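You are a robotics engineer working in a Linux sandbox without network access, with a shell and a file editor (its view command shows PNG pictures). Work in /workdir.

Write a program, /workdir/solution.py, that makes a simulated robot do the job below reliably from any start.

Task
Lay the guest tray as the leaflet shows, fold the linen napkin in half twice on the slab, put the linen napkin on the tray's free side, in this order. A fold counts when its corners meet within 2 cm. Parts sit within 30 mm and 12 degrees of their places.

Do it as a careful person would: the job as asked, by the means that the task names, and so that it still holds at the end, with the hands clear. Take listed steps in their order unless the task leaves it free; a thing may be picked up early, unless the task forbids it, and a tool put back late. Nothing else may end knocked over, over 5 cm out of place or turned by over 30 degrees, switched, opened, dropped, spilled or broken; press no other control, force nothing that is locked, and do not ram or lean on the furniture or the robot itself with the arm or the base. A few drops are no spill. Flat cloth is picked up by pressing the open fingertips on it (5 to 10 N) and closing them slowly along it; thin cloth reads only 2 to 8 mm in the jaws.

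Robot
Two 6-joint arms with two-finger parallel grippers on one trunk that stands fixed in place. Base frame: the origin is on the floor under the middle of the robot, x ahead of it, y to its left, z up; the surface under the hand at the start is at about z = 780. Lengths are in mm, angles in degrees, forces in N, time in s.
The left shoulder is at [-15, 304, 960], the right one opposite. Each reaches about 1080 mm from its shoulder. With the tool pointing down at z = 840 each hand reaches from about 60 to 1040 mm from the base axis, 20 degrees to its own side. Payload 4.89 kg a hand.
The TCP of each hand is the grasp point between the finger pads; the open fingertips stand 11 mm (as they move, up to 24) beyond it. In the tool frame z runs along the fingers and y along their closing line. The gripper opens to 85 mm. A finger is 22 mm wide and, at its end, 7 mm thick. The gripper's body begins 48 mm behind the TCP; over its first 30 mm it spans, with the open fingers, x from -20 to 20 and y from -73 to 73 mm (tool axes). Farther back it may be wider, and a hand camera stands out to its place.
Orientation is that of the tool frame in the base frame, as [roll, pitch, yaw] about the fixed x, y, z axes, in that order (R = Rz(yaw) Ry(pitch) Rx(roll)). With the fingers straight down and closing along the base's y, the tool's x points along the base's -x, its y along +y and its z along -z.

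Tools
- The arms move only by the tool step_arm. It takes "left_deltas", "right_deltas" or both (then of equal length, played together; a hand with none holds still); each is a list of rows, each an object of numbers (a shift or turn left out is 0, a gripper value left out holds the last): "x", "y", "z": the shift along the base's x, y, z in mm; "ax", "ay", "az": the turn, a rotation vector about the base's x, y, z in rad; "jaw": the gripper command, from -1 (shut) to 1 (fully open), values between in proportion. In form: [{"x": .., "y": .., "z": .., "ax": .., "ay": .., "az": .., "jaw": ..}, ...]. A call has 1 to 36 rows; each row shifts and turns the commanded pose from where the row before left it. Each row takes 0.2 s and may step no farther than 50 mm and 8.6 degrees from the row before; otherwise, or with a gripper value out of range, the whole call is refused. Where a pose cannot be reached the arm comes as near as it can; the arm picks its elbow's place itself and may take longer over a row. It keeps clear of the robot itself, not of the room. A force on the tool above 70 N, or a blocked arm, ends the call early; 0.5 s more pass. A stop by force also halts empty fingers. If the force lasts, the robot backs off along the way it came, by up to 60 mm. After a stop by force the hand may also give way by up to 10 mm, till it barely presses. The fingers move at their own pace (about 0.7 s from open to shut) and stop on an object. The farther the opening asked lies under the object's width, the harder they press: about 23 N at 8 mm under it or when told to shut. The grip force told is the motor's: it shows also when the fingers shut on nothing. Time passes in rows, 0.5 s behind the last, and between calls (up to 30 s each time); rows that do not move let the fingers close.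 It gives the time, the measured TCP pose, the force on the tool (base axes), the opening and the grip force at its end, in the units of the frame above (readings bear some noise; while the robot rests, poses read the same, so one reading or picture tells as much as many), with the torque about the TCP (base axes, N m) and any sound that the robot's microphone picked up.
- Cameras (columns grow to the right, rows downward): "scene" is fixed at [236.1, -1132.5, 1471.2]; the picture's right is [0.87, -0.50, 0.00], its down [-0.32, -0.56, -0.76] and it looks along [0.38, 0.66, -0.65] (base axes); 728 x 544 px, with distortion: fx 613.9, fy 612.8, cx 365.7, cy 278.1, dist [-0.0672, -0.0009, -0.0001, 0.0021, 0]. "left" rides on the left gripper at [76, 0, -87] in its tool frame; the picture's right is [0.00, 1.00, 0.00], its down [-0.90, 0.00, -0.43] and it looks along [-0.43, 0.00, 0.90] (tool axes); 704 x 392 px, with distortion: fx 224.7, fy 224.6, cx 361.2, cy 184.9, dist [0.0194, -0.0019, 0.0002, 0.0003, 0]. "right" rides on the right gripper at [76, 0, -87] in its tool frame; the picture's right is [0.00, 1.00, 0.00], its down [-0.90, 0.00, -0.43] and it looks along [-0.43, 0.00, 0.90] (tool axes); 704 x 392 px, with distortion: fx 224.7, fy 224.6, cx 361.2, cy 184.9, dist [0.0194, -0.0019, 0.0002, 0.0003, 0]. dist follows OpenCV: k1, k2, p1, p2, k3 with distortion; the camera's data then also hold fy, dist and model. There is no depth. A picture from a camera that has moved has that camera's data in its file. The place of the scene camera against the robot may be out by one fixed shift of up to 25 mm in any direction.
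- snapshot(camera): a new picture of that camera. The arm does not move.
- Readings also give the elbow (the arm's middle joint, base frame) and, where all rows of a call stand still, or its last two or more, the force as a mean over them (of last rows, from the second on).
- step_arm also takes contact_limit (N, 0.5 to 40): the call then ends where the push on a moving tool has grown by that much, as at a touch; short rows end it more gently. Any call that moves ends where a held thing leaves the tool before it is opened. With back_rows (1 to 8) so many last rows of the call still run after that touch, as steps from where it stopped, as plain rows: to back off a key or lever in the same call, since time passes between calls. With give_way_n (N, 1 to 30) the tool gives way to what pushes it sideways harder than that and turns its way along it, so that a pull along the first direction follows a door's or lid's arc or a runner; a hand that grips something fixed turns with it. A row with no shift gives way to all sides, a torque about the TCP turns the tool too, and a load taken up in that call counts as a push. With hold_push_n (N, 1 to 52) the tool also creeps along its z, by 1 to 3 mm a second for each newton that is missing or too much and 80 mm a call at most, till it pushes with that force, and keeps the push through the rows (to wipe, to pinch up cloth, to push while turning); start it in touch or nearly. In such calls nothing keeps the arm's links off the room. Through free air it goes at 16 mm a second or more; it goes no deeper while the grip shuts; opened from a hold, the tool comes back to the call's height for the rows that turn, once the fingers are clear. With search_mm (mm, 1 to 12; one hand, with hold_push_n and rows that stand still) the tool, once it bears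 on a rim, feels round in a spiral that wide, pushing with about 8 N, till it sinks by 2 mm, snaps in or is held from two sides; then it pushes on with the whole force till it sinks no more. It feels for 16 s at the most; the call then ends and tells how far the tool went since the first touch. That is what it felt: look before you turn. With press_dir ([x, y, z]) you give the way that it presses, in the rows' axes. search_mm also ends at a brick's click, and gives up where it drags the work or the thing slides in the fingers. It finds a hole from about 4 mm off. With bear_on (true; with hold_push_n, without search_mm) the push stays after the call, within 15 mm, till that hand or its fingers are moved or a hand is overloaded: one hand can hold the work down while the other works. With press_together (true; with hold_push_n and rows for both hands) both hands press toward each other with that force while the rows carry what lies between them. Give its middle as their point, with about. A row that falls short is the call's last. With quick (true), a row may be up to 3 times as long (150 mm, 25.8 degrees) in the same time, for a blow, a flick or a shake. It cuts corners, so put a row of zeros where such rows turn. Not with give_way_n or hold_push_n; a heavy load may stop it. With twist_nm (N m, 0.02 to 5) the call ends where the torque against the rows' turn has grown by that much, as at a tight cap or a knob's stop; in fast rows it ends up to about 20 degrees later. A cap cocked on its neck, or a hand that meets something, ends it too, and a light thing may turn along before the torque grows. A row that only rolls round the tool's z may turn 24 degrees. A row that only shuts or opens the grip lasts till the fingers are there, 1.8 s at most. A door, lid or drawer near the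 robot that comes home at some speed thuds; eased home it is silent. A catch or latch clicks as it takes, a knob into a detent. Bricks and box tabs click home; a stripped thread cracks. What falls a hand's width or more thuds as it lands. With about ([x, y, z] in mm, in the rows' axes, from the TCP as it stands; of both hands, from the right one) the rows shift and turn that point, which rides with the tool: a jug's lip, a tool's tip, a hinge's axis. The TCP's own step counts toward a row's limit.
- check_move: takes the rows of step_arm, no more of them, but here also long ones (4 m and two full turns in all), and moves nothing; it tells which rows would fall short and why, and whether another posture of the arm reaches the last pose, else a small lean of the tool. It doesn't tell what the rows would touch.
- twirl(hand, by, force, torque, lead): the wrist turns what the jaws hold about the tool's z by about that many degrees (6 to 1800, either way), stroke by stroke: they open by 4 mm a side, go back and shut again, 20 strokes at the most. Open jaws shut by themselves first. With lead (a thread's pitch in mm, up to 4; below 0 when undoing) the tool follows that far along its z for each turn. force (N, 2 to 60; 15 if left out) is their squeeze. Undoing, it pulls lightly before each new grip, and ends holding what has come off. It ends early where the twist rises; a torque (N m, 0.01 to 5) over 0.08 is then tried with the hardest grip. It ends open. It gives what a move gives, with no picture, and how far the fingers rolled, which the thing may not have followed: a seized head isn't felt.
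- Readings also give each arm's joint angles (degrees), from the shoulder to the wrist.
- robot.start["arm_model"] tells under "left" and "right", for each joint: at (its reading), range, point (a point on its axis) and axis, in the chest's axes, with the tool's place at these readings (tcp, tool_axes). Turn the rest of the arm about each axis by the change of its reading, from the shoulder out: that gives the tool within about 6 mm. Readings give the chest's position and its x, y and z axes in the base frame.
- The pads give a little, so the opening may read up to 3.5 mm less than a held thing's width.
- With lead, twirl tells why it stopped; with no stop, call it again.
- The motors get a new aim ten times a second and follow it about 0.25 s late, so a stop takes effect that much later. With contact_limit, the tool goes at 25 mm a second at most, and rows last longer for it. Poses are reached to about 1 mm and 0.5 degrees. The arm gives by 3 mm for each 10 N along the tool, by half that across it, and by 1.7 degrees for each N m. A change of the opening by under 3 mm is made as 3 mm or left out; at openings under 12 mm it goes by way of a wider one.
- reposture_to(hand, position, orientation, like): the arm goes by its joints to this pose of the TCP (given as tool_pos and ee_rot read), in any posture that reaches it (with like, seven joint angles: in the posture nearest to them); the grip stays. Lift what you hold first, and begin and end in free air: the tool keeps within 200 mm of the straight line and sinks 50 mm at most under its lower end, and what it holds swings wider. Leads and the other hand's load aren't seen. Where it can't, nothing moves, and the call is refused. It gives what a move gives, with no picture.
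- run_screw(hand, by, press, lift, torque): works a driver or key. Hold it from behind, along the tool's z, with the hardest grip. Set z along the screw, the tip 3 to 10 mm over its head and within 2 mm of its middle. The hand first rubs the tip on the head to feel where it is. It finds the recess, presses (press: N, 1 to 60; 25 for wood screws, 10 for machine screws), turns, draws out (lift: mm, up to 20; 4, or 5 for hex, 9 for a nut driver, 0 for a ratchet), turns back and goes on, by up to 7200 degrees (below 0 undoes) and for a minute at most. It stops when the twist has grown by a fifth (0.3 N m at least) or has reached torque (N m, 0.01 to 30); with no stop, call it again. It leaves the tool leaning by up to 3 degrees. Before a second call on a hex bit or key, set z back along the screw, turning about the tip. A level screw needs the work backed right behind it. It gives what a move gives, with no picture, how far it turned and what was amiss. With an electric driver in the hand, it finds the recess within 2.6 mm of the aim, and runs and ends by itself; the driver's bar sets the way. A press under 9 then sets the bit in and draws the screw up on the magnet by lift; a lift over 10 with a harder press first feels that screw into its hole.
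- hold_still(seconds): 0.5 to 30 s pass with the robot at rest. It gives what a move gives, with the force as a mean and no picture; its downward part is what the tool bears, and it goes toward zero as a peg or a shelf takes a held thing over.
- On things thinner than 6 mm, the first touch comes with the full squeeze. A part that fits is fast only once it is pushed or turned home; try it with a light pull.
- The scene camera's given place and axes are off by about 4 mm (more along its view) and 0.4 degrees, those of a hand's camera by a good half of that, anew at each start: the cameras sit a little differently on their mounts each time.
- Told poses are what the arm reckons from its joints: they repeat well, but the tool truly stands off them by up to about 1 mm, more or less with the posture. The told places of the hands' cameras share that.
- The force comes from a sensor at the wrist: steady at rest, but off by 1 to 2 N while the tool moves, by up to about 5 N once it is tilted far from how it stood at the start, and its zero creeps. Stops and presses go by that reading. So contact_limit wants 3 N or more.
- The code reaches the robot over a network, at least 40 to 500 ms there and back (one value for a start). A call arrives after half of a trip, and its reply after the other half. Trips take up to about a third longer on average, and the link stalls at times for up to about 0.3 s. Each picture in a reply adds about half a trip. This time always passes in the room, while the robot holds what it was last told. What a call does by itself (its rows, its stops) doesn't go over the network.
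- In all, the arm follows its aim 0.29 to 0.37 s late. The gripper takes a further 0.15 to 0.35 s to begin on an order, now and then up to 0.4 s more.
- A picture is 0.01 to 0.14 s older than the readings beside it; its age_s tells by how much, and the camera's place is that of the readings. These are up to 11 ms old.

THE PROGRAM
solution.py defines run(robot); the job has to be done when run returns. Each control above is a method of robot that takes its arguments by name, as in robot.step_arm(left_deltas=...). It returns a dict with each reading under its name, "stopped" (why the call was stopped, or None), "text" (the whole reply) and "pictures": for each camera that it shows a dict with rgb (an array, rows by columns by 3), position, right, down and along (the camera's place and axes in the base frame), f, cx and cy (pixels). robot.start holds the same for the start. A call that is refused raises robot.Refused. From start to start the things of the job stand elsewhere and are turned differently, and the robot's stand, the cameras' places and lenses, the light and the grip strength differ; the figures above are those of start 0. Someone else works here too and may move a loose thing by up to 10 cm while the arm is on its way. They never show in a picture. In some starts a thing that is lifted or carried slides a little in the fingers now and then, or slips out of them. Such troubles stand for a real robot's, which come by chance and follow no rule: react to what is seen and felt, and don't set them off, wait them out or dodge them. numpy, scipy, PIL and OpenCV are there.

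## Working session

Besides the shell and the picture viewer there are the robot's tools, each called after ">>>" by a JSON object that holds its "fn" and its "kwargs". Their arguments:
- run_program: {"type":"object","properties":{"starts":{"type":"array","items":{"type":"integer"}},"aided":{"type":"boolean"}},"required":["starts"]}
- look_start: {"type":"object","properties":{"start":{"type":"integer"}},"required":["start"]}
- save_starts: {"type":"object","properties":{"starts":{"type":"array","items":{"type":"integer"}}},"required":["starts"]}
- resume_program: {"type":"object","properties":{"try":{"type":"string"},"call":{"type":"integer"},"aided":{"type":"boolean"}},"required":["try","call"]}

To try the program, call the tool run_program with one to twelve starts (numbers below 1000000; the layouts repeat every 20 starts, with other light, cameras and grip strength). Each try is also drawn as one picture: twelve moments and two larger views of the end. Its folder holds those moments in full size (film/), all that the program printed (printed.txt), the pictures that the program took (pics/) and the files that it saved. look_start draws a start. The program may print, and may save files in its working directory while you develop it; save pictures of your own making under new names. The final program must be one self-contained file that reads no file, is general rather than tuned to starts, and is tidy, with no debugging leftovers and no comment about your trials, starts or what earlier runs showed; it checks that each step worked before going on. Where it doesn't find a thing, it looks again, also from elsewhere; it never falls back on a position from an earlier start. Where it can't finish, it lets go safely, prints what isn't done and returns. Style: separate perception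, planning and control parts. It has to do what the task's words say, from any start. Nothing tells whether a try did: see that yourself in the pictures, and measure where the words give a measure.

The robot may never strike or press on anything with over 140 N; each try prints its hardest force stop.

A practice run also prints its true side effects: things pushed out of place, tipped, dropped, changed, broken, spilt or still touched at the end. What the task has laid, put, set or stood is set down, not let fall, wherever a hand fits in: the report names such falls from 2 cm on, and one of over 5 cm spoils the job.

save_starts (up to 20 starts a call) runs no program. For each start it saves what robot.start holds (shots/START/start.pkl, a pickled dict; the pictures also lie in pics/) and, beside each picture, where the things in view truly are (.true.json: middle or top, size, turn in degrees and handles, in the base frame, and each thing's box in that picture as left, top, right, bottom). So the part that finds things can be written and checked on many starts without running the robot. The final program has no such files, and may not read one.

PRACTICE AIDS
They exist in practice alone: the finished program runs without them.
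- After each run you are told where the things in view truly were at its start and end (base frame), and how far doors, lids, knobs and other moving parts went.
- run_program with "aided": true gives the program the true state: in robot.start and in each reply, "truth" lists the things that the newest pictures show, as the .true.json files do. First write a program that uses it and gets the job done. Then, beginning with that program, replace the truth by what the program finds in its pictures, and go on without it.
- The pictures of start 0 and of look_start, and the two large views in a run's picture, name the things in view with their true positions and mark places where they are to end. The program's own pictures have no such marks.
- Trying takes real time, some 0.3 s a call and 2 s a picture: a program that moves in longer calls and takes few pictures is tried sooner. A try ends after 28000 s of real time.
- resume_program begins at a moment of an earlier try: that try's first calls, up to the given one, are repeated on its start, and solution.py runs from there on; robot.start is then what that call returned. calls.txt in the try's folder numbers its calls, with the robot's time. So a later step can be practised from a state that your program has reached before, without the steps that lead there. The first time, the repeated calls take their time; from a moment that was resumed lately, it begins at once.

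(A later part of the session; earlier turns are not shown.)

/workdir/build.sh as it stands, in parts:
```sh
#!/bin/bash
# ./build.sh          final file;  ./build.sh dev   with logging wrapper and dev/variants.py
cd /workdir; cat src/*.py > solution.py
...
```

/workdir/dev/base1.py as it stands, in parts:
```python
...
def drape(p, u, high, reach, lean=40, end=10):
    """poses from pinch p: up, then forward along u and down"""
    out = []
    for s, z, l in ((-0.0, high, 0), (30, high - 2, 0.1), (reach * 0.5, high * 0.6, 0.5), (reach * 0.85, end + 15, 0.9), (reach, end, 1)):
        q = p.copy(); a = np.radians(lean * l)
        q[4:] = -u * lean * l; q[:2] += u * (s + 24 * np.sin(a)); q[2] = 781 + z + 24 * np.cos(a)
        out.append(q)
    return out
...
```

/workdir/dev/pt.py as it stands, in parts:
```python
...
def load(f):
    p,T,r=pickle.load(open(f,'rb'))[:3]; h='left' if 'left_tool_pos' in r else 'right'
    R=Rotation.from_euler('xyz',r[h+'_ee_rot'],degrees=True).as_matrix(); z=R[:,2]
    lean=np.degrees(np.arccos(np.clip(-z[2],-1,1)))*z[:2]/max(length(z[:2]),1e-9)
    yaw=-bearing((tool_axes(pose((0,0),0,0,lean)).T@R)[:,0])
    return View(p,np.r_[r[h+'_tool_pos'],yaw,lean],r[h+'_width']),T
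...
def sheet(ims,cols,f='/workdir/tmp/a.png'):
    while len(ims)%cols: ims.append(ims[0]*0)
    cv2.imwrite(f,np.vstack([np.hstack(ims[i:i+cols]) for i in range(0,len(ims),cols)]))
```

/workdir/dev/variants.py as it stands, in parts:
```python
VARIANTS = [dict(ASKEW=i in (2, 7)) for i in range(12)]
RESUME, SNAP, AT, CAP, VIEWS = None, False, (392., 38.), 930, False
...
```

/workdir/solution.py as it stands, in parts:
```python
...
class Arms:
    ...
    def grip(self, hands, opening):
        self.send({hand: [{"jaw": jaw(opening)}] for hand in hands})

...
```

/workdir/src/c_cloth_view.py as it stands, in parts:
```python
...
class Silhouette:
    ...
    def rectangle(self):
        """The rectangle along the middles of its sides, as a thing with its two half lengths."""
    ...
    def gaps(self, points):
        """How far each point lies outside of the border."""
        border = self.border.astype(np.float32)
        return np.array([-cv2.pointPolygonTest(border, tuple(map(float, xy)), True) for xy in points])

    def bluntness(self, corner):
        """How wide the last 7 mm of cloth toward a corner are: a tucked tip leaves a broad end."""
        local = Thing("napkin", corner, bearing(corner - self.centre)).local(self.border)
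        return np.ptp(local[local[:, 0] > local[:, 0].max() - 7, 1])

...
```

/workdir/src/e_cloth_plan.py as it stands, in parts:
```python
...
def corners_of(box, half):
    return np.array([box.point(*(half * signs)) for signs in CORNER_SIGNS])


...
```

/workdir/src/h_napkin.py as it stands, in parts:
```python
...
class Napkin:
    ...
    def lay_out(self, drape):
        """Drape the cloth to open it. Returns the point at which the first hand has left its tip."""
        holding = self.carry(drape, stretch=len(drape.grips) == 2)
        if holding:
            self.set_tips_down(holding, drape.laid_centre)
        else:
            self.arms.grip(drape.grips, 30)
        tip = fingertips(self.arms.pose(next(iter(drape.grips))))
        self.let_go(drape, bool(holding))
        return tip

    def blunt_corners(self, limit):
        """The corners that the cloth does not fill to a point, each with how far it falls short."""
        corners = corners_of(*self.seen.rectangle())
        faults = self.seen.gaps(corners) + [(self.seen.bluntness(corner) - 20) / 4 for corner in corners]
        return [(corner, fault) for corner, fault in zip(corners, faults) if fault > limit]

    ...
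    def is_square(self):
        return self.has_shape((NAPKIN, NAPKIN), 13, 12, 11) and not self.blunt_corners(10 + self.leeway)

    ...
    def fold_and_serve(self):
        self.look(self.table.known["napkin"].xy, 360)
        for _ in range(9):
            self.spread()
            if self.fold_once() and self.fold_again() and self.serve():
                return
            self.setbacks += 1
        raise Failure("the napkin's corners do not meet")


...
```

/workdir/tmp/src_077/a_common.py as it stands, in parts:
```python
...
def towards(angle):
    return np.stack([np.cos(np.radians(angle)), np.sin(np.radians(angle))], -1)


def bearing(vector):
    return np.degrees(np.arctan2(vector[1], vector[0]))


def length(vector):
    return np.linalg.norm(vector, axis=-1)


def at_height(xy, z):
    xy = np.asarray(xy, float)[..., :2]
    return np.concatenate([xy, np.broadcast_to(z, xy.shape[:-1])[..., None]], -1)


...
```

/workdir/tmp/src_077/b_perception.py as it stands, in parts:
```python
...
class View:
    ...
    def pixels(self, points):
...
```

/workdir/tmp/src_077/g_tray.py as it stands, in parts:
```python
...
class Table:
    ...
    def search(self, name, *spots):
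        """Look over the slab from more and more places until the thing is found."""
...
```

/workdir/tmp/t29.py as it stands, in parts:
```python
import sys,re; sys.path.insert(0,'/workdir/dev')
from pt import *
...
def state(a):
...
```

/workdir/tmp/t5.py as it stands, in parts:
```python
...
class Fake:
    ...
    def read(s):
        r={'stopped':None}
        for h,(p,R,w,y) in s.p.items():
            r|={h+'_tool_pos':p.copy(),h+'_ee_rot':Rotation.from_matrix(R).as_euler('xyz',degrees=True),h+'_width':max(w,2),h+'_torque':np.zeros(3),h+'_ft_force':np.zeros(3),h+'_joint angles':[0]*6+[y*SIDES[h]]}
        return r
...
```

```bash
cd /workdir && cat > tmp/t31.py <<'E'
import sys; sys.path.insert(0,'/workdir/tmp')
from t29 import *
for d in sorted(glob.glob('runs/077_start*')):
    log=open(d+'/log.txt').read().split('\n'); creased=False; last=None
    for i,l in enumerate(log):
        if 'DRAPE fold_once' in l: creased=True
        if 'DRAPE' in l: tag=l.split()[2]
        m=re.search(r' seen (\d+) ',l)
        if m: last=m[1]
        if m and creased and tag=='spread':
            v,T,s,things,bench,side=state(f'077s{d[-3:]}:{m[1]}')
            sd=sorted(cv2.minAreaRect(s.border.astype(np.float32))[1])
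            if s.area<0.6*275**2: print(d[-3:],m[1],'area',round(s.area/275**2,2),np.round(sd),round(s.area/np.prod(sd),2), 'doubled' if sd[0]<165 and s.area>0.7*np.prod(sd) else '')
        if 'DONE iron' in l:
            v,T,s,things,bench,side=state(f'077s{d[-3:]}:{last}')
            b,h=s.rectangle(); C=corners_of(b,h); own=np.array([t for t in T if t['name']=='linen napkin'][0]['own_corners'])
            f=s.gaps(C)+[(s.bluntness(c)-20)/4 for c in C]
            k=[np.argmin(length(own[:,:2]-c)) for c in C]
            print('   ',d[-3:],last,l.split()[3],2*h,'fault',f,'gap',s.gaps(C),'true in',np.array([(c-own[j,:2])@towards(bearing(c-b.xy)) for c,j in zip(C,k)]).round(),'z',own[k,2]-780)
E
python tmp/t31.py
```

```text
    108 42 True [270.9 270. ] fault [10.4  1.1  2.5  2.6] gap [8.2 1.  2.7 3.8] true in [ 6. -3. -1. -3.] z [1. 1. 1. 1.]
108 63 area 0.2 [137. 147.] 0.77 doubled
    108 69 False [265.6 261.5] fault [5.7 2.7 1.8 3.7] gap [6.5 2.4 2.5 5. ] true in [-1. -2. -3.  0.] z [2. 1. 1. 3.]
    109 46 False [292.4 213.6] fault [ 6.5 -6.5  4.1 94.4] gap [ 8.8 -6.9  3.5 21.6] true in [ 77. -11. -20.  -4.] z [1. 1. 1. 1.]
    109 48 True [270.2 269.4] fault [ 4.7  1.8 -0.7  6.2] gap [ 5.4  2.5 -1.   7.5] true in [ 1.  1. -4.  2.] z [1. 6. 1. 1.]
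    110 44 False [270.7 260.7] fault [16.4 -2.5  3.   5.7] gap [15.6 -1.2  4.1  6.3] true in [13. -8. -3.  2.] z [ 2.  1.  2. 10.]
    110 50 True [271.3 269.3] fault [-3.3  2.4  0.1  0.3] gap [-2.   3.4  0.3  1.6] true in [-2. -2. -2. -0.] z [3. 1. 2. 5.]
110 62 area 0.48 [215. 273.] 0.62 
    110 66 True [269.7 266.4] fault [-2.   5.  -0.9 -3.2] gap [-0.8  6.2 -0.7 -1.6] true in [-3. -2. -2.  0.] z [ 6.  1.  4. 11.]
    111 43 False [271.6 271.1] fault [ 2.2 -0.9 25.9  2.3] gap [ 3.5 -0.1 18.4  3.5] true in [ 1. -2. 40.  1.] z [5. 3. 1. 1.]
    111 49 False [273.  271.9] fault [ 4.1 -0.1 -2.3 24.2] gap [ 4.9  1.2 -1.  15.9] true in [ 1. -1. -1. 36.] z [1. 6. 4. 1.]
    111 56 True [272.4 271.9] fault [1.9 2.3 5.9 5.7] gap [3.2 2.5 5.  6.4] true in [-2.  6.  6.  2.] z [ 4. 14.  2.  1.]
    112 38 True [273.8 269.8] fault [ 5.2 -0.4  2.2 -1.2] gap [6.  0.9 3.5 0.1] true in [ 6. -0. -2. -5.] z [1. 4. 2. 1.]
112 52 area 0.37 [124. 266.] 0.84 doubled
112 53 area 0.43 [139. 263.] 0.89 doubled
112 55 area 0.5 [185. 271.] 0.75 
112 56 area 0.36 [141. 277.] 0.69 
112 57 area 0.37 [154. 296.] 0.61 
112 58 area 0.44 [200. 278.] 0.59 
112 60 area 0.57 [244. 260.] 0.68 
    113 46 False [274.4 274.1] fault [ 0.7 24.6  1.6  0.6] gap [ 2.  16.8  2.9  1.6] true in [ 0. 34.  4.  4.] z [3. 1. 4. 4.]
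    113 52 True [275.3 273.2] fault [ 5.9  6.   4.7 -0.4] gap [6.1 5.4 4.9 0.3] true in [8. 4. 6. 1.] z [15.  1.  1.  6.]
113 74 area 0.3 [155. 200.] 0.73 doubled
113 75 area 0.48 [139. 286.] 0.92 doubled
113 76 area 0.48 [148. 279.] 0.87 doubled
113 77 area 0.42 [131. 270.] 0.9 doubled
113 79 area 0.44 [138. 274.] 0.87 doubled
    114 45 False [270.8 252.6] fault [ 5.4  3.1 -3.5  2.4] gap [ 5.6  4.4 -2.6  2.7] true in [ 0. -0. -9. 24.] z [1. 1. 3. 2.]
    114 53 False [271.  250.5] fault [7.1 1.9 2.6 1.5] gap [7.3 1.5 3.3 3.6] true in [27. -9.  2.  3.] z [ 9.  1.  1. 11.]
    115 44 True [270.5 267.5] fault [ 1.5  4.9  0.6 -1.5] gap [ 2.2  5.6  0.8 -0.8] true in [ 2.  4. -7. -7.] z [1. 6. 1. 2.]
    116 38 True [270.6 269.6] fault [ 2.   2.4 -0.4  3.1] gap [ 2.5  3.7 -0.4  2.8] true in [-0.  0. -5. -3.] z [3. 4. 1. 1.]
    117 45 True [272.8 270.1] fault [-0.2  3.1 -0.7  1.8] gap [0.8 5.4 0.2 2.4] true in [-4.  3. -0. -3.] z [1. 4. 4. 1.]
    118 41 False [269.  266.9] fault [-0.5 38.5 -2.4 13.3] gap [ 0.8 26.3 -1.4 14.6] true in [-5. 49.  1. 11.] z [ 2.  1. 12.  3.]
    118 56 False [271.2 269.9] fault [0.9 1.9 3.1 5.7] gap [2.2 2.2 3.9 6. ] true in [-2.  4. -0.  4.] z [ 1. 17.  1.  4.]
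    119 40 True [269.7 268. ] fault [0.1 0.4 3.1 2.8] gap [1.4 1.1 3.3 3.6] true in [-5.  1.  2. -8.] z [3. 1. 1. 1.]
119 53 area 0.48 [141. 278.] 0.92 doubled
119 54 area 0.47 [138. 275.] 0.94 doubled
    119 56 True [269.9 267.2] fault [ 3.1  3.8 11.7  2.2] gap [3.8 4.6 9.3 3. ] true in [-3.  5. 14. -9.] z [1. 1. 1. 1.]
```

```bash
cd /workdir && python - <<'E'
def sub(path, old, new):
    s=open(path).read(); assert s.count(old)==1,(path,old[:50],s.count(old)); open(path,'w').write(s.replace(old,new))
H='src/h_napkin.py'
sub(H,'blunt_corners(10 + self.leeway)','blunt_corners(11 + self.leeway)')
sub(H,'''            self.arms.grip(drape.grips, 30)
        tip =''','''            self.arms.grip(drape.grips, 30)
            self.corner_side += 45
        tip =''')
sub(H,'for _ in range(9):','for _ in range(12):')
sub('dev/variants.py','[dict(ASKEW=i in (2, 7)) for i in range(12)]','[dict(ASKEW=False)]')
sub('dev/variants.py','930','1350')
E
./build.sh dev; python -m pyflakes solution.py 2>/dev/null | head; sed -n 1,250p src/h_napkin.py | sed -n 55,215p; cat tmp/t5.py | head -40
```

```text
1753 solution.py
        along = 90 + wrap(box.turn, 90)
        views = [self.table.look_at(box.xy + aside * towards(along), 390, ahead=0.17, yaw=along - 90) for aside in (-190, 190)]
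        seen = [napkin_silhouette(view, box.xy, 300, allowed=self.table.is_slab) for view in views]
        if not all(seen):
            return []
        parallax = (views[1].position - views[0].position)[:2] @ towards(along) / (views[0].position[2] - SLAB)
        heights = (seen[0].overhangs(along) - seen[1].overhangs(along)) * CORNER_SIGNS[:, 0] / parallax
        corners = corners_of(replace(box, turn=along), half if abs(wrap(box.turn - along, 180)) < 45 else half[::-1])
        return corners[heights > limit]

    def carry(self, drape, stretch=False):
        """Pinch, lift and lay the cloth. Returns the hands that laid it and still hold it."""
        arms, hands = self.arms, list(drape.grips)

        def follow(way, **options):
            return arms.move({hand: [poses[hand] for poses in way] for hand in hands}, **options)

        def lift(way, step):
            """Cloth that slides in a grip ends the move early, but may still be held."""
            arrived = any(arms.holding(hands) and follow(way, step=step) for _ in range(2))
            arms.tighten(hands)
            return arrived and arms.holding(hands)

        if not arms.travel(drape.hover(SLAB + 70), self.things, drape.bite):
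            return []
        follow([drape.hover(SLAB + 6)], step=20)
        if not (arms.pinch(drape.slackening()) if drape.bite == BITE else arms.gather(hands)):
            return []
        more = -drape.slack
        if not lift(drape.lifting(more)[:1], 20):
            follow([drape.poses(drape.middle, SLAB + 12, 0, more)], step=20)
            return []
        if lift(drape.lifting(more)[1:], 30) and stretch:
            follow(drape.lifting(345 - drape.span)[-1:], step=1.6, contact_limit=3.5)
            more = length(fingertips(arms.pose(hands[0])) - fingertips(arms.pose(hands[1]))) - drape.span - 8
            follow(drape.lifting(more)[-1:])
        for _ in hands:
            if not any(arms.holding([hand]) for hand in hands) or follow(drape.laying(more), step=22):
                break
        return [hand for hand in hands if arms.holding([hand])]

    def set_tips_down(self, hands, centre):
        """Set held tips down moving inward, and stroke them out, so that they are not tucked under."""
        paths, shifts = {}, {}
        for hand in hands:
            p = self.arms.pose(hand)
            tip, closing = fingertips(p), towards(p[3] + 90)
            out = closing * np.clip(1.5 * (closing @ towards(bearing(tip - centre))), -1, 1)
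            lean = towards(p[3]) * (towards(p[3]) @ p[4:])
            paths[hand] = [tip_pose(tip - back * out, SLAB + z, p[3], lean) for back, z in ((0, 18), (14, 5))]
            shifts[hand] = 39 * out
        self.arms.move(paths, step=6)
        self.arms.smooth(shifts, 0, 50)

    def let_go(self, drape, laid):
        self.arms.withdraw(drape.grips, 35)
        if laid:
            self.draped, self.corner_side = True, drape.heading + 180
        self.look(drape.laid_centre if laid else self.seen.centre)

    def lay_out(self, drape):
        """Drape the cloth to open it. Returns the point at which the first hand has left its tip."""
        holding = self.carry(drape, stretch=len(drape.grips) == 2)
        if holding:
            self.set_tips_down(holding, drape.laid_centre)
        else:
            self.arms.grip(drape.grips, 30)
            self.corner_side += 45
        tip = fingertips(self.arms.pose(next(iter(drape.grips))))
        self.let_go(drape, bool(holding))
        return tip

    def blunt_corners(self, limit):
        """The corners that the cloth does not fill to a point, each with how far it falls short."""
        corners = corners_of(*self.seen.rectangle())
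        faults = self.seen.gaps(corners) + [(self.seen.bluntness(corner) - 20) / 4 for corner in corners]
        return [(corner, fault) for corner, fault in zip(corners, faults) if fault > limit]

    def stroke(self, corner, inset, opening):
        inward = bearing(self.seen.centre - corner)
        for hand, above in plan_stroke(corner + inset * towards(inward), inward, self.things).items():
            self.arms.travel({hand: above}, self.things, opening)
            self.arms.move({hand: [raised(above, -62)]}, step=20)
            self.arms.smooth({hand: max(inset - 42, 10) * towards(inward + 180)}, opening, 70, 6)
            self.arms.withdraw([hand], 30)

    def iron(self):
        """Stroke the corners out and down; True if the napkin then lies flat and square."""
        for inset, opening, limit in ((52, 0, 7), (40, 26, 9), (35, 0, 9)):
            corners = self.blunt_corners(limit)
            for corner, fault in corners:
                self.stroke(corner, max(inset, 2 * fault + 8), opening)
            if corners:
                self.look(self.seen.centre)
            if not self.lies_open() or opening and self.blunt_corners(25):
                return False
        curled = self.curled_corners(6) if self.is_square() else []
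        for corner in curled:
            self.stroke(corner, 35, 0)
        if len(curled):
            self.look(self.seen.centre)
        return self.is_square()

    def has_shape(self, sides, under, over, gap):
        """Whether the napkin was last seen as a full rectangle with about these sides."""
        box, half = self.seen.rectangle()
        excess, gaps = 2 * half - sides, self.seen.gaps(corners_of(box, half))
        return max(-excess.min() - under, excess.max() - over, gaps.max() - gap) < self.leeway

    def is_square(self):
        return self.has_shape((NAPKIN, NAPKIN), 13, 12, 11) and not self.blunt_corners(11 + self.leeway)

    def lies_open(self):
        return self.seen.area > 0.86 * NAPKIN ** 2 and self.seen.rectangle()[1][1] > NAPKIN / 2 - 12

    def is_doubled(self):
        """Whether the plies of a fold that is to be undone still lie on each other."""
        sides = cv2.minAreaRect(self.seen.border.astype(np.float32))[1]
        return self.creased and min(sides) < 165 and self.seen.area > 0.7 * np.prod(sides)

    def next_drape(self, by_two_tips):
        """Open cloth that cannot be ironed is turned over; other cloth is taken where its own corners lie."""
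        plan = self.bench, self.things
        tips = sorted(self.seen.tips(), key=lambda tip: tip.angle / 3 - tip.xy @ towards(self.corner_side))
        return (self.lies_open() and plan_turning_over(self.seen, *plan)
                or by_two_tips and tips and plan_spread(self.seen, tips[0], *plan)
                or plan_hang(self.seen, tips, *plan))

    def spread(self):
        """Hang the napkin by tips until it lies open: what trails behind a drape is a true corner."""
        spreads = doubled = 0
        while True:
            on_bench = self.draped and length(self.seen.centre - self.bench) < 200
            if on_bench and self.lies_open():
                if self.iron():
                    return
                spreads, self.setbacks = 0, self.setbacks + 1
            if self.arms.readings["clock"] > PATIENCE:
                raise Failure("the napkin does not lie open")
            drape = self.next_drape(on_bench and (spreads < 4 or spreads < 7 and self.seen.area > 0.6 * NAPKIN ** 2))
            spreads = spreads + 1 if len(drape.grips) == 2 else 0
            tip = self.lay_out(drape)
            doubled = doubled + 1 if self.is_doubled() else 0
            if doubled % 5:
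                self.corner_side = bearing(tip - self.seen.centre)

    def fold_once(self):
        drape = plan_first_fold(*self.measure(), self.corner_side, self.bench, self.things)
        if not drape:
            self.draped = False
            return False
        holding, self.creased = self.carry(drape), True
        self.arms.grip(HANDS, 30)
        self.let_go(drape, bool(holding))
        return len(holding) == 2 and self.has_shape((NAPKIN, NAPKIN / 2), 10, 8, 10)

    def fold_again(self):
        self.table.check_tray()
        drape = plan_second_fold(*self.measure(), self.table.tray, self.things)
        if not drape:
            return False
exec(open('dev/pt.py').read()); exec(''.join(open(f'src/{n}').read() for n in ('d_planning.py','e_cloth_plan.py','f_control.py','g_tray.py','h_napkin.py')))
class Fake:
    class Refused(Exception): pass
    def __init__(s):
        s.p={h:[resting_pose(h)[:3],tool_axes(resting_pose(h)),85,0.] for h in HANDS}; s.start=s.read(); s.t=0
    def read(s):
        r={'stopped':None}
        for h,(p,R,w,y) in s.p.items():
            r|={h+'_tool_pos':p.copy(),h+'_ee_rot':Rotation.from_matrix(R).as_euler('xyz',degrees=True),h+'_width':max(w,2),h+'_torque':np.zeros(3),h+'_ft_force':np.zeros(3),h+'_joint angles':[0]*6+[y*SIDES[h]]}
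        return r
    def step_arm(s,**k):
        for h in HANDS:
            rows=k.get(h+'_deltas',[]); assert len(rows)<=36
            for r in rows[:12 if 'contact_limit' in k else 99]:
                d=np.array([r.get(c,0) for c in 'xyz']); a=np.array([r.get(c,0) for c in ('ax','ay','az')]); assert length(d)<=50 and length(a)<=0.15,(d,a)
                s.p[h][0]=s.p[h][0]+d; s.p[h][1]=Rotation.from_rotvec(a).as_matrix()@s.p[h][1]; s.p[h][3]+=np.degrees(a[2])
                if 'jaw' in r: s.p[h][2]=(r['jaw']+1)*42.5
        s.t+=0.5+0.2*max(len(k.get(h+'_deltas',[])) for h in HANDS)
        return s.read()|({'stopped':'x'} if 'contact_limit' in k else {})
def sil(f):
    v,T=load(f); c=np.array([t for t in T if t['name']=='linen napkin'][0]['centre'][:2]); return napkin_silhouette(v,c,300)
def moved(s,c,a=0):
    fr=Thing('',np.array(c,float),a); return Silhouette(np.array([fr.point(*p) for p in s.border-s.centre]),s.area,fr.xy,True)
def ok(f):
    try: load(f); return True
    except KeyError: return False
F=[f for f in sorted(glob.glob('runs/01[015]*/p*.pkl'))[:8]+sorted(glob.glob('runs/039*/p*.pkl')) if ok(f)]
kite,_,tri,flat,_,_,rect,sq=[sil(f) for f in F]
if rect.area<sq.area: rect,sq=sq,rect
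heap=sil(glob.glob('runs/040_start23/p011*')[0])
for txy in ((400,-260),(500,-210),(603,-409),(400,-410),(603,-210)):
    rb=Fake(); arms=Arms(rb); tb=Table(arms); tray=tb.known['tray']=Thing('tray',np.array(txy,float),-90)
    tb.known['leaflet']=Thing('leaflet',tray.point(-100,278),-90)
    for n,(uv,t) in LEAFLET.items(): tb.known[n]=Thing(n.rstrip(' 12'),tray.point(*uv),-90+t,783)
    N=Napkin(arms,tb); N.look=lambda *a,**k:None; B=N.bench; print('tray',txy)
    def do(tag,f,**k):
        t0=time.time(); d=f(); t1=time.time()-t0
        if not d: print('   ',tag,'NONE'); return
        t=rb.t; N.perform(d,**k); print('   ',tag,{h:np.round(g).tolist() for h,g in d.grips.items()},'head',d.heading,'end',d.end,np.array(d.merit(N.things)),'cpu %.1f %.1f sim %.0f'%(t1,time.time()-t0-t1,rb.t-t)); return d
    N.seen=moved(heap,tray.xy+(-50,-420)); d=do('hang',lambda:plan_hang(N.tips_toward(90),B,N.things))
```

```bash
cd /workdir && cat > tmp/t32.py <<'E'
import glob,re,ast,numpy as np,sys
def towards(a): return np.array([np.cos(np.radians(a)),np.sin(np.radians(a))])
for b in sys.argv[1:]:
  for d in sorted(glob.glob(f'runs/{b}_start*')):
    log=open(d+'/log.txt').read().split('\n'); dr=None
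    for i,l in enumerate(log):
        if 'DRAPE' in l: dr=l if 'DRAPE spread' in l else None
        m=re.search(r' seen (\d+) area (\S+) \S+ rect \[(.*?)\] (\S+) \[(.*?)\] gaps \[(.*?)\] (\[\[.*\]\])',l)
        if m and dr:
            if float(m[2])>0.8:
                head=float(re.search(r'head (\S+)',dr)[1]); tail=float(re.search(r'tail (\S+)',dr)[1])
                c=np.array(m[3].split(),float); t=float(m[4]); own=np.array(ast.literal_eval(m[7]),float)
                t=head+((t-head+45)%90-45); u,v=towards(t),towards(t+90); P=np.stack([(own[:,:2]-c)@u,(own[:,:2]-c)@v],1)
                o=np.lexsort((P[:,1]>0,P[:,0]>0)); sh=135-abs(P)
                nxt=next((x for x in log[i:] if 'DONE iron' in x or 'DRAPE' in x),'')
                print(d[5:8],d[-3:],m[1],m[2],'head',int(head),'| trail',*[f'{k}:{sh[k].round().astype(int).tolist()}z{int(own[k,2]-780)}' for k in o[:2]],'| lead',*[f'{k}:{sh[k].round().astype(int).tolist()}z{int(own[k,2]-780)}' for k in o[2:]],' '.join(nxt.split()[1:4]) if 'DONE' in nxt else '')
            dr=None
E
python tmp/t32.py 077 074 072
```

```text
077 108 40 0.92 head 180 | trail 0:[-2, -1]z1 3:[18, 3]z1 | lead 1:[21, 14]z1 2:[5, 2]z1 DONE iron True
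077 108 68 0.89 head 0 | trail 2:[9, 6]z1 1:[22, 0]z1 | lead 3:[1, 2]z1 0:[17, -2]z3 DONE iron False
077 109 43 0.91 head 180 | trail 2:[15, -7]z1 1:[3, 4]z1 | lead 3:[65, 39]z1 0:[-3, -6]z1 DONE iron False
077 109 47 0.93 head 0 | trail 3:[6, 6]z1 2:[4, 0]z1 | lead 0:[-2, 14]z1 1:[4, 1]z1 DONE iron True
077 110 38 0.94 head 155 | trail 0:[9, -3]z10 3:[-3, 3]z2 | lead 1:[16, 15]z1 2:[-4, -3]z1 DONE iron False
077 110 49 0.96 head 180 | trail 2:[-1, -2]z5 3:[3, 4]z2 | lead 1:[-2, -3]z1 0:[1, 0]z1 DONE iron True
077 110 65 0.92 head 180 | trail 1:[10, 8]z15 2:[10, 9]z4 | lead 0:[10, 2]z9 3:[-3, 4]z1 DONE iron True
077 111 40 0.95 head 180 | trail 2:[3, -2]z1 1:[22, 28]z1 | lead 3:[1, 4]z4 0:[-2, -4]z3 DONE iron False
077 111 45 0.95 head 0 | trail 0:[6, 5]z5 3:[18, 20]z1 | lead 1:[21, 26]z1 2:[1, -3]z1 DONE iron False
077 111 55 0.95 head 180 | trail 3:[12, 2]z1 0:[6, 1]z4 | lead 2:[-4, -1]z3 1:[20, 23]z16 DONE iron True
077 112 37 0.93 head 0 | trail 0:[5, -3]z4 3:[12, -5]z2 | lead 1:[-6, 12]z2 2:[-6, 14]z1 DONE iron True
077 113 41 0.97 head 0 | trail 0:[1, 0]z4 3:[31, 17]z1 | lead 1:[-3, 9]z4 2:[-2, 1]z4 DONE iron False
077 113 47 0.84 head 180 | trail 3:[42, 21]z12 0:[21, -3]z1 | lead 2:[34, 2]z2 1:[68, 16]z2 
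077 113 48 0.96 head 0 | trail 1:[7, 0]z1 2:[7, 3]z15 | lead 0:[9, -2]z1 3:[23, 24]z18 DONE iron True
077 114 44 0.90 head 205 | trail 0:[-4, 12]z1 1:[12, 43]z1 | lead 3:[8, 3]z1 2:[-6, -1]z4 DONE iron False
077 114 52 0.90 head 180 | trail 1:[7, 42]z9 0:[3, 18]z12 | lead 2:[3, -11]z1 3:[7, 10]z1 DONE iron False
077 114 54 0.85 head 0 | trail 3:[2, 20]z1 2:[17, 67]z7 | lead 0:[3, 14]z1 1:[4, 44]z8 
077 115 43 0.94 head 0 | trail 1:[4, 3]z6 0:[0, 2]z1 | lead 2:[-5, -4]z1 3:[4, 0]z1 DONE iron True
077 116 37 0.96 head 0 | trail 0:[2, -3]z4 3:[-1, 0]z3 | lead 1:[-4, -5]z1 2:[4, 8]z1 DONE iron True
077 117 43 0.96 head 155 | trail 2:[-3, 0]z1 1:[10, 1]z1 | lead 3:[1, -8]z1 0:[0, 2]z4 DONE iron True
077 118 39 0.86 head 180 | trail 1:[9, 16]z1 0:[9, 15]z13 | lead 2:[4, 1]z1 3:[43, 33]z1 DONE iron False
077 118 49 0.95 head 0 | trail 3:[29, 36]z13 0:[1, -1]z3 | lead 2:[1, -2]z1 1:[7, -2]z3 DONE iron False
077 119 39 0.94 head 180 | trail 2:[-2, -3]z1 1:[2, 2]z1 | lead 3:[0, 3]z3 0:[1, -3]z1 DONE iron True
077 119 55 0.95 head 180 | trail 2:[4, -1]z1 1:[14, 11]z1 | lead 3:[3, -6]z1 0:[-1, 0]z1 DONE iron True
074 100 16 0.95 head 180 | trail 2:[1, 2]z1 1:[12, 6]z1 | lead 3:[-3, 6]z2 0:[-3, -2]z1 DONE iron True
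074 101 17 0.93 head 180 | trail 0:[2, -5]z3 3:[43, 39]z3 | lead 1:[3, -2]z1 2:[1, -1]z1 DONE iron False
074 101 22 0.91 head 180 | trail 1:[5, 3]z1 2:[4, 9]z11 | lead 0:[1, -4]z1 3:[17, 9]z19 DONE iron True
074 102 14 0.94 head 0 | trail 0:[1, 1]z4 3:[7, 0]z2 | lead 1:[2, 4]z2 2:[16, 7]z1 DONE iron True
074 103 18 0.97 head 0 | trail 0:[-2, -3]z1 3:[1, -2]z3 | lead 1:[2, 15]z5 2:[6, -1]z1 DONE iron True
074 104 14 0.96 head 0 | trail 0:[0, -1]z3 3:[0, -2]z3 | lead 1:[6, 11]z2 2:[-3, -10]z1 DONE iron True
074 105 16 0.93 head 205 | trail 1:[18, 4]z6 0:[5, 8]z1 | lead 2:[-1, 6]z4 3:[-2, -3]z1 DONE iron True
074 106 19 0.91 head 180 | trail 2:[4, 2]z1 1:[35, 28]z27 | lead 3:[5, 4]z1 0:[14, 5]z1 DONE iron True
074 107 14 0.97 head 0 | trail 0:[0, -2]z1 3:[-3, -1]z1 | lead 1:[-4, 6]z2 2:[-1, 1]z1 DONE iron True
074 t96 14 0.88 head 0 | trail 0:[3, 1]z3 3:[11, 0]z1 | lead 1:[6, 5]z1 2:[43, 3]z1 DONE iron True
074 t97 15 1.09 head 125 | trail 0:[72, 50]z1 1:[-34, -28]z1 | lead 2:[114, 52]z1 3:[14, 75]z-9 
074 t97 18 0.94 head 180 | trail 0:[7, -6]z3 3:[5, 0]z1 | lead 1:[1, -3]z2 2:[-4, 4]z1 DONE iron True
074 t98 14 0.97 head 0 | trail 3:[3, 2]z1 2:[-3, -2]z1 | lead 0:[-6, 3]z1 1:[-3, -4]z2 DONE iron True
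072 t84 14 0.84 head 0 | trail 0:[11, 3]z5 3:[8, -8]z1 | lead 1:[-16, 19]z2 2:[29, 97]z18 
072 t84 15 0.95 head 0 | trail 3:[2, 3]z1 2:[3, -6]z1 | lead 0:[-6, 0]z3 1:[-2, -2]z2 DONE iron True
072 t85 16 0.97 head 0 | trail 0:[2, 0]z1 3:[2, -2]z4 | lead 1:[-3, 12]z1 2:[-6, -1]z1 DONE iron True
072 t86 21 0.92 head 0 | trail 1:[38, 26]z1 0:[6, 5]z13 | lead 2:[23, 10]z1 3:[7, 2]z1 DONE iron False
072 t87 17 0.96 head 180 | trail 1:[-2, 1]z4 0:[0, -3]z4 | lead 2:[1, -2]z1 3:[-1, 10]z2 DONE iron True
072 t88 23 0.88 head 0 | trail 0:[4, 6]z1 3:[18, -7]z1 | lead 1:[-3, -4]z2 2:[70, 72]z3 DONE iron False
072 t88 28 0.96 head 0 | trail 0:[5, 4]z8 1:[2, 6]z1 | lead 3:[-4, 4]z1 2:[-3, -6]z3 DONE iron True
072 t89 18 0.96 head 0 | trail 0:[4, -2]z1 3:[5, -2]z3 | lead 1:[10, 5]z3 2:[-8, 1]z1 DONE iron True
072 t91 17 0.88 head 180 | trail 0:[14, 46]z1 3:[6, 23]z1 | lead 1:[8, 4]z1 2:[18, 35]z1 DONE iron True
072 t92 14 0.88 head 0 | trail 0:[7, 4]z1 3:[10, -10]z1 | lead 1:[-6, 23]z3 2:[38, 96]z18 DONE iron True
072 t93 18 0.93 head 0 | trail 0:[7, -3]z4 3:[20, 17]z0 | lead 1:[11, 6]z1 2:[-9, 8]z1 DONE iron True
072 t94 14 0.95 head 0 | trail 0:[-1, -2]z5 3:[-1, -2]z1 | lead 1:[2, 14]z2 2:[12, 1]z1 DONE iron True
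072 t95 14 0.83 head 0 | trail 0:[0, 17]z3 3:[-6, 26]z1 | lead 1:[3, 11]z2 2:[47, 80]z2 
072 t95 16 0.96 head 180 | trail 2:[-3, -1]z2 1:[5, 3]z3 | lead 3:[-3, -1]z1 0:[-4, -2]z3 DONE iron True
```

```bash
cd /workdir && ls runs/074_start102/*.pkl | tail -22 | xargs -n1 basename | tr '\n' ' '; python dev/st.py 074 | grep -E "start|serve|fold_again" | cut -c1-170; python dev/st.py 077 | grep -E "start|serve|fold_again" | cut -c1-170;  python dev/st.py 072 | grep -E "start|serve|fold_again" | cut -c1-170
```

```text
p009_right_tray.pkl p010_left_carry_saucer.pkl p011_right_saucer.pkl p012_right_.pkl p013_left_spread.pkl p014_left_spread.pkl p015_left_iron.pkl p016_left_fold_once.pkl p017_left_fold_once.pkl p018_left_fold_once.pkl p019_right_tray.pkl p020_left_fold_again.pkl p021_left_fold_again.pkl p022_left_fold_again.pkl p023_left_fold_again.pkl p024_right_fold_again.pkl p025_right_tray.pkl p026_right_serve.pkl p027_right_tray.pkl p028_right_serve.pkl p029_right_tray.pkl p030_right_.pkl start96 9 {'KIND': 'S4'} 074_start96 spreads 2 strokes 2
    [370] DONE fold_again True  [[-4, 4, -2], [6, -12, -4], [2, 7, 6], [-4, 1, -1]] W 22.0
    [417] DONE serve True  [[-8, 4, 0], [-2, -16, -4], [13, 11, 6], [-3, 2, -1]] W 33.0
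start97 11 {'KIND': 'S4'} 074_start97 spreads 3 strokes 0
    [390] DONE fold_again True  [[-7, 1, 3], [9, -6, 2], [4, 2, -3], [-6, 4, -3]] W 19.0
    [439] DONE serve True  [[-7, 0, 0], [7, -4, 4], [4, 2, -2], [-4, 3, -2]] W 15.0
start98 5 {'KIND': 'S4'} 074_start98 spreads 2 strokes 0
    [315] DONE fold_again True  [[4, 2, -2], [-2, -2, 2], [-4, 1, 0], [1, -2, 0]] W 8.0
    [360] DONE serve True  [[2, -1, -2], [0, 1, 2], [-3, 2, 0], [2, -2, -1]] W 6.0
start99 2 {'KIND': 'S2'} 074_start99 spreads 5 strokes 0
tart100 8 {'KIND': 'S2'} 074_start100 spreads 5 strokes 1
    [352] DONE fold_again False  [[24, -24, -5], [-11, -4, -1], [-15, 18, 4], [2, 10, 3]] W 58.0
tart101 4 {'KIND': 'S2'} 074_start101 spreads 5 strokes 4
    [508] DONE fold_again True  [[-13, -11, 0], [-15, -3, 0], [-13, -13, 0], [40, 27, 0]] W 66.0
    [549] DONE serve False  [[1, -6, 9], [-12, 3, -3], [-14, -22, -4], [25, 25, -2]] W 61.0
tart102 1 {'KIND': 'S4'} 074_start102 spreads 2 strokes 1
    [340] DONE fold_again True  [[-3, 0, -1], [6, 0, -1], [-1, 0, 1], [-3, -1, 0]] W 9.0
    [388] DONE serve True  [[-4, -1, 0], [-2, -6, 0], [12, 11, 0], [-5, -4, 0]] W 23.0
tart103 7 {'KIND': 'S4'} 074_start103 spreads 2 strokes 2
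    [336] DONE fold_again True  [[-4, 0, -1], [10, 4, -1], [-2, -3, 2], [-4, -2, -1]] W 15.0
    [374] DONE serve True  [[-4, 3, 0], [-2, -8, 0], [9, 3, 0], [-3, 2, 0]] W 16.0
tart104 10 {'KIND': 'S2'} 074_start104 spreads 2 strokes 1
    [300] DONE fold_again True  [[15, -6, 15], [15, 10, -7], [-17, -2, -1], [-12, -2, -7]] W 36.0
    [358] DONE serve True  [[14, 0, -2], [-10, 0, -4], [3, 3, 6], [-8, -3, 0]] W 24.0
tart105 3 {'KIND': 'S4'} 074_start105 spreads 3 strokes 3
    [435] DONE fold_again True  [[-5, 1, -2], [0, 5, -1], [3, -2, 7], [2, -3, -5]] W 12.0
    [481] DONE serve True  [[-6, 2, -2], [3, 0, -2], [6, -10, 4], [-3, 8, -2]] W 21.0
tart106 6 {'KIND': 'S2'} 074_start106 spreads 5 strokes 3
    [464] DONE fold_again False  [[107, 31, -1], [90, 42, -1], [-107, -36, 1], [-90, -38, 1]] W 224.0
tart107 0 {'KIND': 'S2'} 074_start107 spreads 4 strokes 0
    [309] DONE fold_again False  [[-3, -8, 0], [11, -5, 0], [5, 10, 0], [-12, 3, 2]] W 24.0
tart108 10 {'ASKEW': 'False'} 077_start108 spreads 8 strokes 6
    [612] DONE fold_again True sb0  [[-6, -1, 1], [4, 6, 3], [3, -5, -2], [-2, 0, -2]] W 12.0
    [689] DONE serve False sb0  [[-6, -2, 1], [4, 6, 2], [4, -4, -2], [-3, -1, -2]] W 13.0
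tart109 6 {'ASKEW': 'False'} 077_start109 spreads 4 strokes 4
    [687] DONE fold_again True sb1  [[5, 5, -4], [0, -2, 2], [-3, 0, 2], [-1, -2, 0]] W 11.0
    [734] DONE serve True sb1  [[3, 1, -4], [-2, -1, 2], [-2, 0, 2], [1, -1, 0]] W 9.0
tart110 0 {'ASKEW': 'False'} 077_start110 spreads 9 strokes 7
    [720] DONE fold_again False sb1  [[79, 31, -1], [-77, -31, 3], [-79, -31, -1], [76, 31, -1]] W 170.0
tart111 3 {'ASKEW': 'False'} 077_start111 spreads 10 strokes 12
    [1006] DONE fold_again True sb2  [[-1, 2, -1], [8, -4, -4], [-2, -2, 7], [-5, 4, -1]] W 16.0
    [1049] DONE serve True sb2  [[1, -3, 0], [5, 8, -2], [-1, -6, 2], [-5, 1, 0]] W 15.0
tart112 5 {'ASKEW': 'False'} 077_start112 spreads 9 strokes 2
    [556] DONE fold_again False sb0  [[-12, -17, 0], [13, 13, 0], [6, 13, 0], [-6, -9, 2]] W 38.0
tart113 2 {'ASKEW': 'True'} 077_start113 spreads 9 strokes 8
    [653] DONE fold_again True sb1  [[5, 3, -4], [-3, -3, -4], [-1, 1, -4], [-1, 0, 10]] W 16.0
    [710] DONE serve False sb1  [[-4, 0, -4], [-6, -1, -4], [-1, 2, -4], [10, -1, 11]] W 22.0
tart114 8 {'ASKEW': 'False'} 077_start114 spreads 12 strokes 3
tart115 9 {'ASKEW': 'False'} 077_start115 spreads 3 strokes 1
    [503] DONE fold_again True sb0  [[-1, 2, 0], [-1, -4, -1], [2, 2, -2], [-1, 1, 3]] W 7.0
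    [546] DONE serve True sb0  [[0, 2, 0], [-1, -3, -1], [0, 0, -1], [1, 2, 3]] W 7.0
tart116 4 {'ASKEW': 'False'} 077_start116 spreads 2 strokes 1
    [484] DONE fold_again True sb0  [[-2, -2, 0], [4, 1, 0], [1, 2, 0], [-4, 0, 0]] W 8.0
    [526] DONE serve True sb0  [[-3, -1, 0], [-3, -3, -2], [6, 3, 2], [1, 2, 0]] W 11.0
tart117 7 {'ASKEW': 'True'} 077_start117 spreads 3 strokes 1
    [568] DONE fold_again True sb0  [[8, -5, 0], [-2, 4, 0], [-4, 0, 0], [-2, 1, 1]] W 14.0
    [624] DONE serve True sb0  [[2, -4, -2], [-7, 3, 0], [-1, 0, 0], [5, 0, 2]] W 13.0
tart118 11 {'ASKEW': 'False'} 077_start118 spreads 11 strokes 8
tart119 1 {'ASKEW': 'False'} 077_start119 spreads 6 strokes 3
    [504] DONE fold_again False sb0  [[7, -14, -4], [2, 21, -4], [-11, 0, 4], [1, -7, 5]] W 35.0
    [798] DONE fold_again True sb1  [[2, -5, -3], [7, 11, -3], [-5, -5, 3], [-4, -1, 4]] W 21.0
    [837] DONE serve True sb1  [[-4, 2, -3], [9, 8, -3], [-3, -8, 2], [-2, -1, 3]] W 21.0
start84 3 {'PLEAT': '64'} 072_start84 spreads 3 strokes 0
    [375] DONE fold_again True  [[4, 12, -2], [2, 8, 0], [-11, -1, 5], [5, -20, -4]] W 32.0
    [424] DONE serve True  [[5, 9, -3], [9, 5, 1], [-5, -3, 5], [-9, -11, -3]] W 25.0
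start85 9 {'PLEAT': '64'} 072_start85 spreads 2 strokes 1
    [338] DONE fold_again True  [[-2, -2, -1], [7, 2, 0], [-1, 2, 2], [-5, -2, 0]] W 12.0
    [386] DONE serve True  [[-2, -2, 0], [2, -2, -1], [4, 6, 1], [-4, -3, 1]] W 12.0
start86 10 {'PLEAT': '60'} 072_start86 spreads 7 strokes 4
start87 11 {'PLEAT': '64'} 072_start87 spreads 5 strokes 1
    [382] DONE fold_again False  [[-14, 16, 0], [-8, 8, 0], [2, -3, 0], [20, -21, 0]] W 51.0
start88 2 {'PLEAT': '60'} 072_start88 spreads 4 strokes 4
    [499] DONE fold_again True  [[2, -3, -2], [-2, -1, 1], [-4, 1, 4], [5, 4, -4]] W 12.0
    [544] DONE serve True  [[-1, -3, -1], [1, 3, 2], [4, 4, 3], [-4, -5, -4]] W 14.0
start89 6 {'PLEAT': '60'} 072_start89 spreads 4 strokes 1
    [370] DONE fold_again False  [[-13, -16, 0], [12, 7, 0], [16, 24, 0], [-14, -15, 0]] W 50.0
start90 7 {'PLEAT': '64'} 072_start90 spreads 7 strokes 0
start91 1 {'PLEAT': '64'} 072_start91 spreads 3 strokes 4
    [446] DONE fold_again False  [[-18, -5, 0], [10, -4, 0], [6, -3, 0], [2, 11, 0]] W 27.0
start92 0 {'PLEAT': '60'} 072_start92 spreads 2 strokes 2
    [355] DONE fold_again True  [[-11, -8, 0], [11, 3, 0], [2, 5, 0], [-2, 0, 1]] W 25.0
    [408] DONE serve True  [[-6, -5, 0], [3, -1, 0], [2, 4, 0], [0, 1, 0]] W 13.0
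start93 8 {'PLEAT': '60'} 072_start93 spreads 2 strokes 5
    [447] DONE fold_again True  [[-3, 6, 1], [4, 6, -5], [-2, 8, 2], [1, -19, 2]] W 27.0
    [501] DONE serve True  [[-3, 7, 1], [-2, 0, -4], [0, 11, 0], [5, -17, 4]] W 29.0
start94 4 {'PLEAT': '60'} 072_start94 spreads 4 strokes 2
    [334] DONE fold_again False  [[78, 37, -1], [72, 34, 2], [-76, -37, 0], [-74, -35, -1]] W 171.0
start95 5 {'PLEAT': '64'} 072_start95 spreads 3 strokes 1
    [401] DONE fold_again True  [[3, -4, -4], [0, 3, 0], [-2, 1, 2], [-1, 1, 4]] W 10.0
    [460] DONE serve True  [[1, 0, -4], [1, 0, 0], [-2, 0, 0], [0, 0, 4]] W 7.0
```

```bash
cd /workdir && cat > tmp/t33.py <<'E'
import sys; sys.path.insert(0,'/workdir/dev')
from pt import *
ims=[]
for a in sys.argv[1:]:
    f=sorted(glob.glob(f'runs/{a.replace("s","_start")}/p*_serve.pkl'))[-1]
    v,T=load(f); n=[t for t in T if t['name']=='linen napkin'][0]; c=np.array(n['centre'][:2]); own=np.array(n['own_corners'])
    H,sc=90,0.45
    g=np.arange(-H,H,sc); X=at_height(c+np.stack(np.meshgrid(-g,-g,indexing='ij'),-1),788.)
    im=cv2.remap(v.picture['rgb'],v.pixels(X),None,cv2.INTER_CUBIC)[:,:,::-1].astype(float)
    m=np.median(im[150:250,150:250],axis=(0,1)); im=np.ascontiguousarray(np.clip((im-m)*2.5+170,0,255).astype(np.uint8))
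    for i,k in enumerate(own):
        p=(int((c[1]+H-k[1])/sc),int((c[0]+H-k[0])/sc)); cv2.circle(im,p,2,(0,0,255),1)
    cv2.putText(im,f"{a} W{length(own[:,None]-own).max():.0f} z{(own[:,2]-780).astype(int).tolist()}",(3,12),0,0.45,(0,255,255)); ims.append(im)
sheet(ims,4)
E
python tmp/t33.py 074s102 074s105 077s113 077s119 074s96 072s93 077s115 077s116
```

```text
(no output)
```

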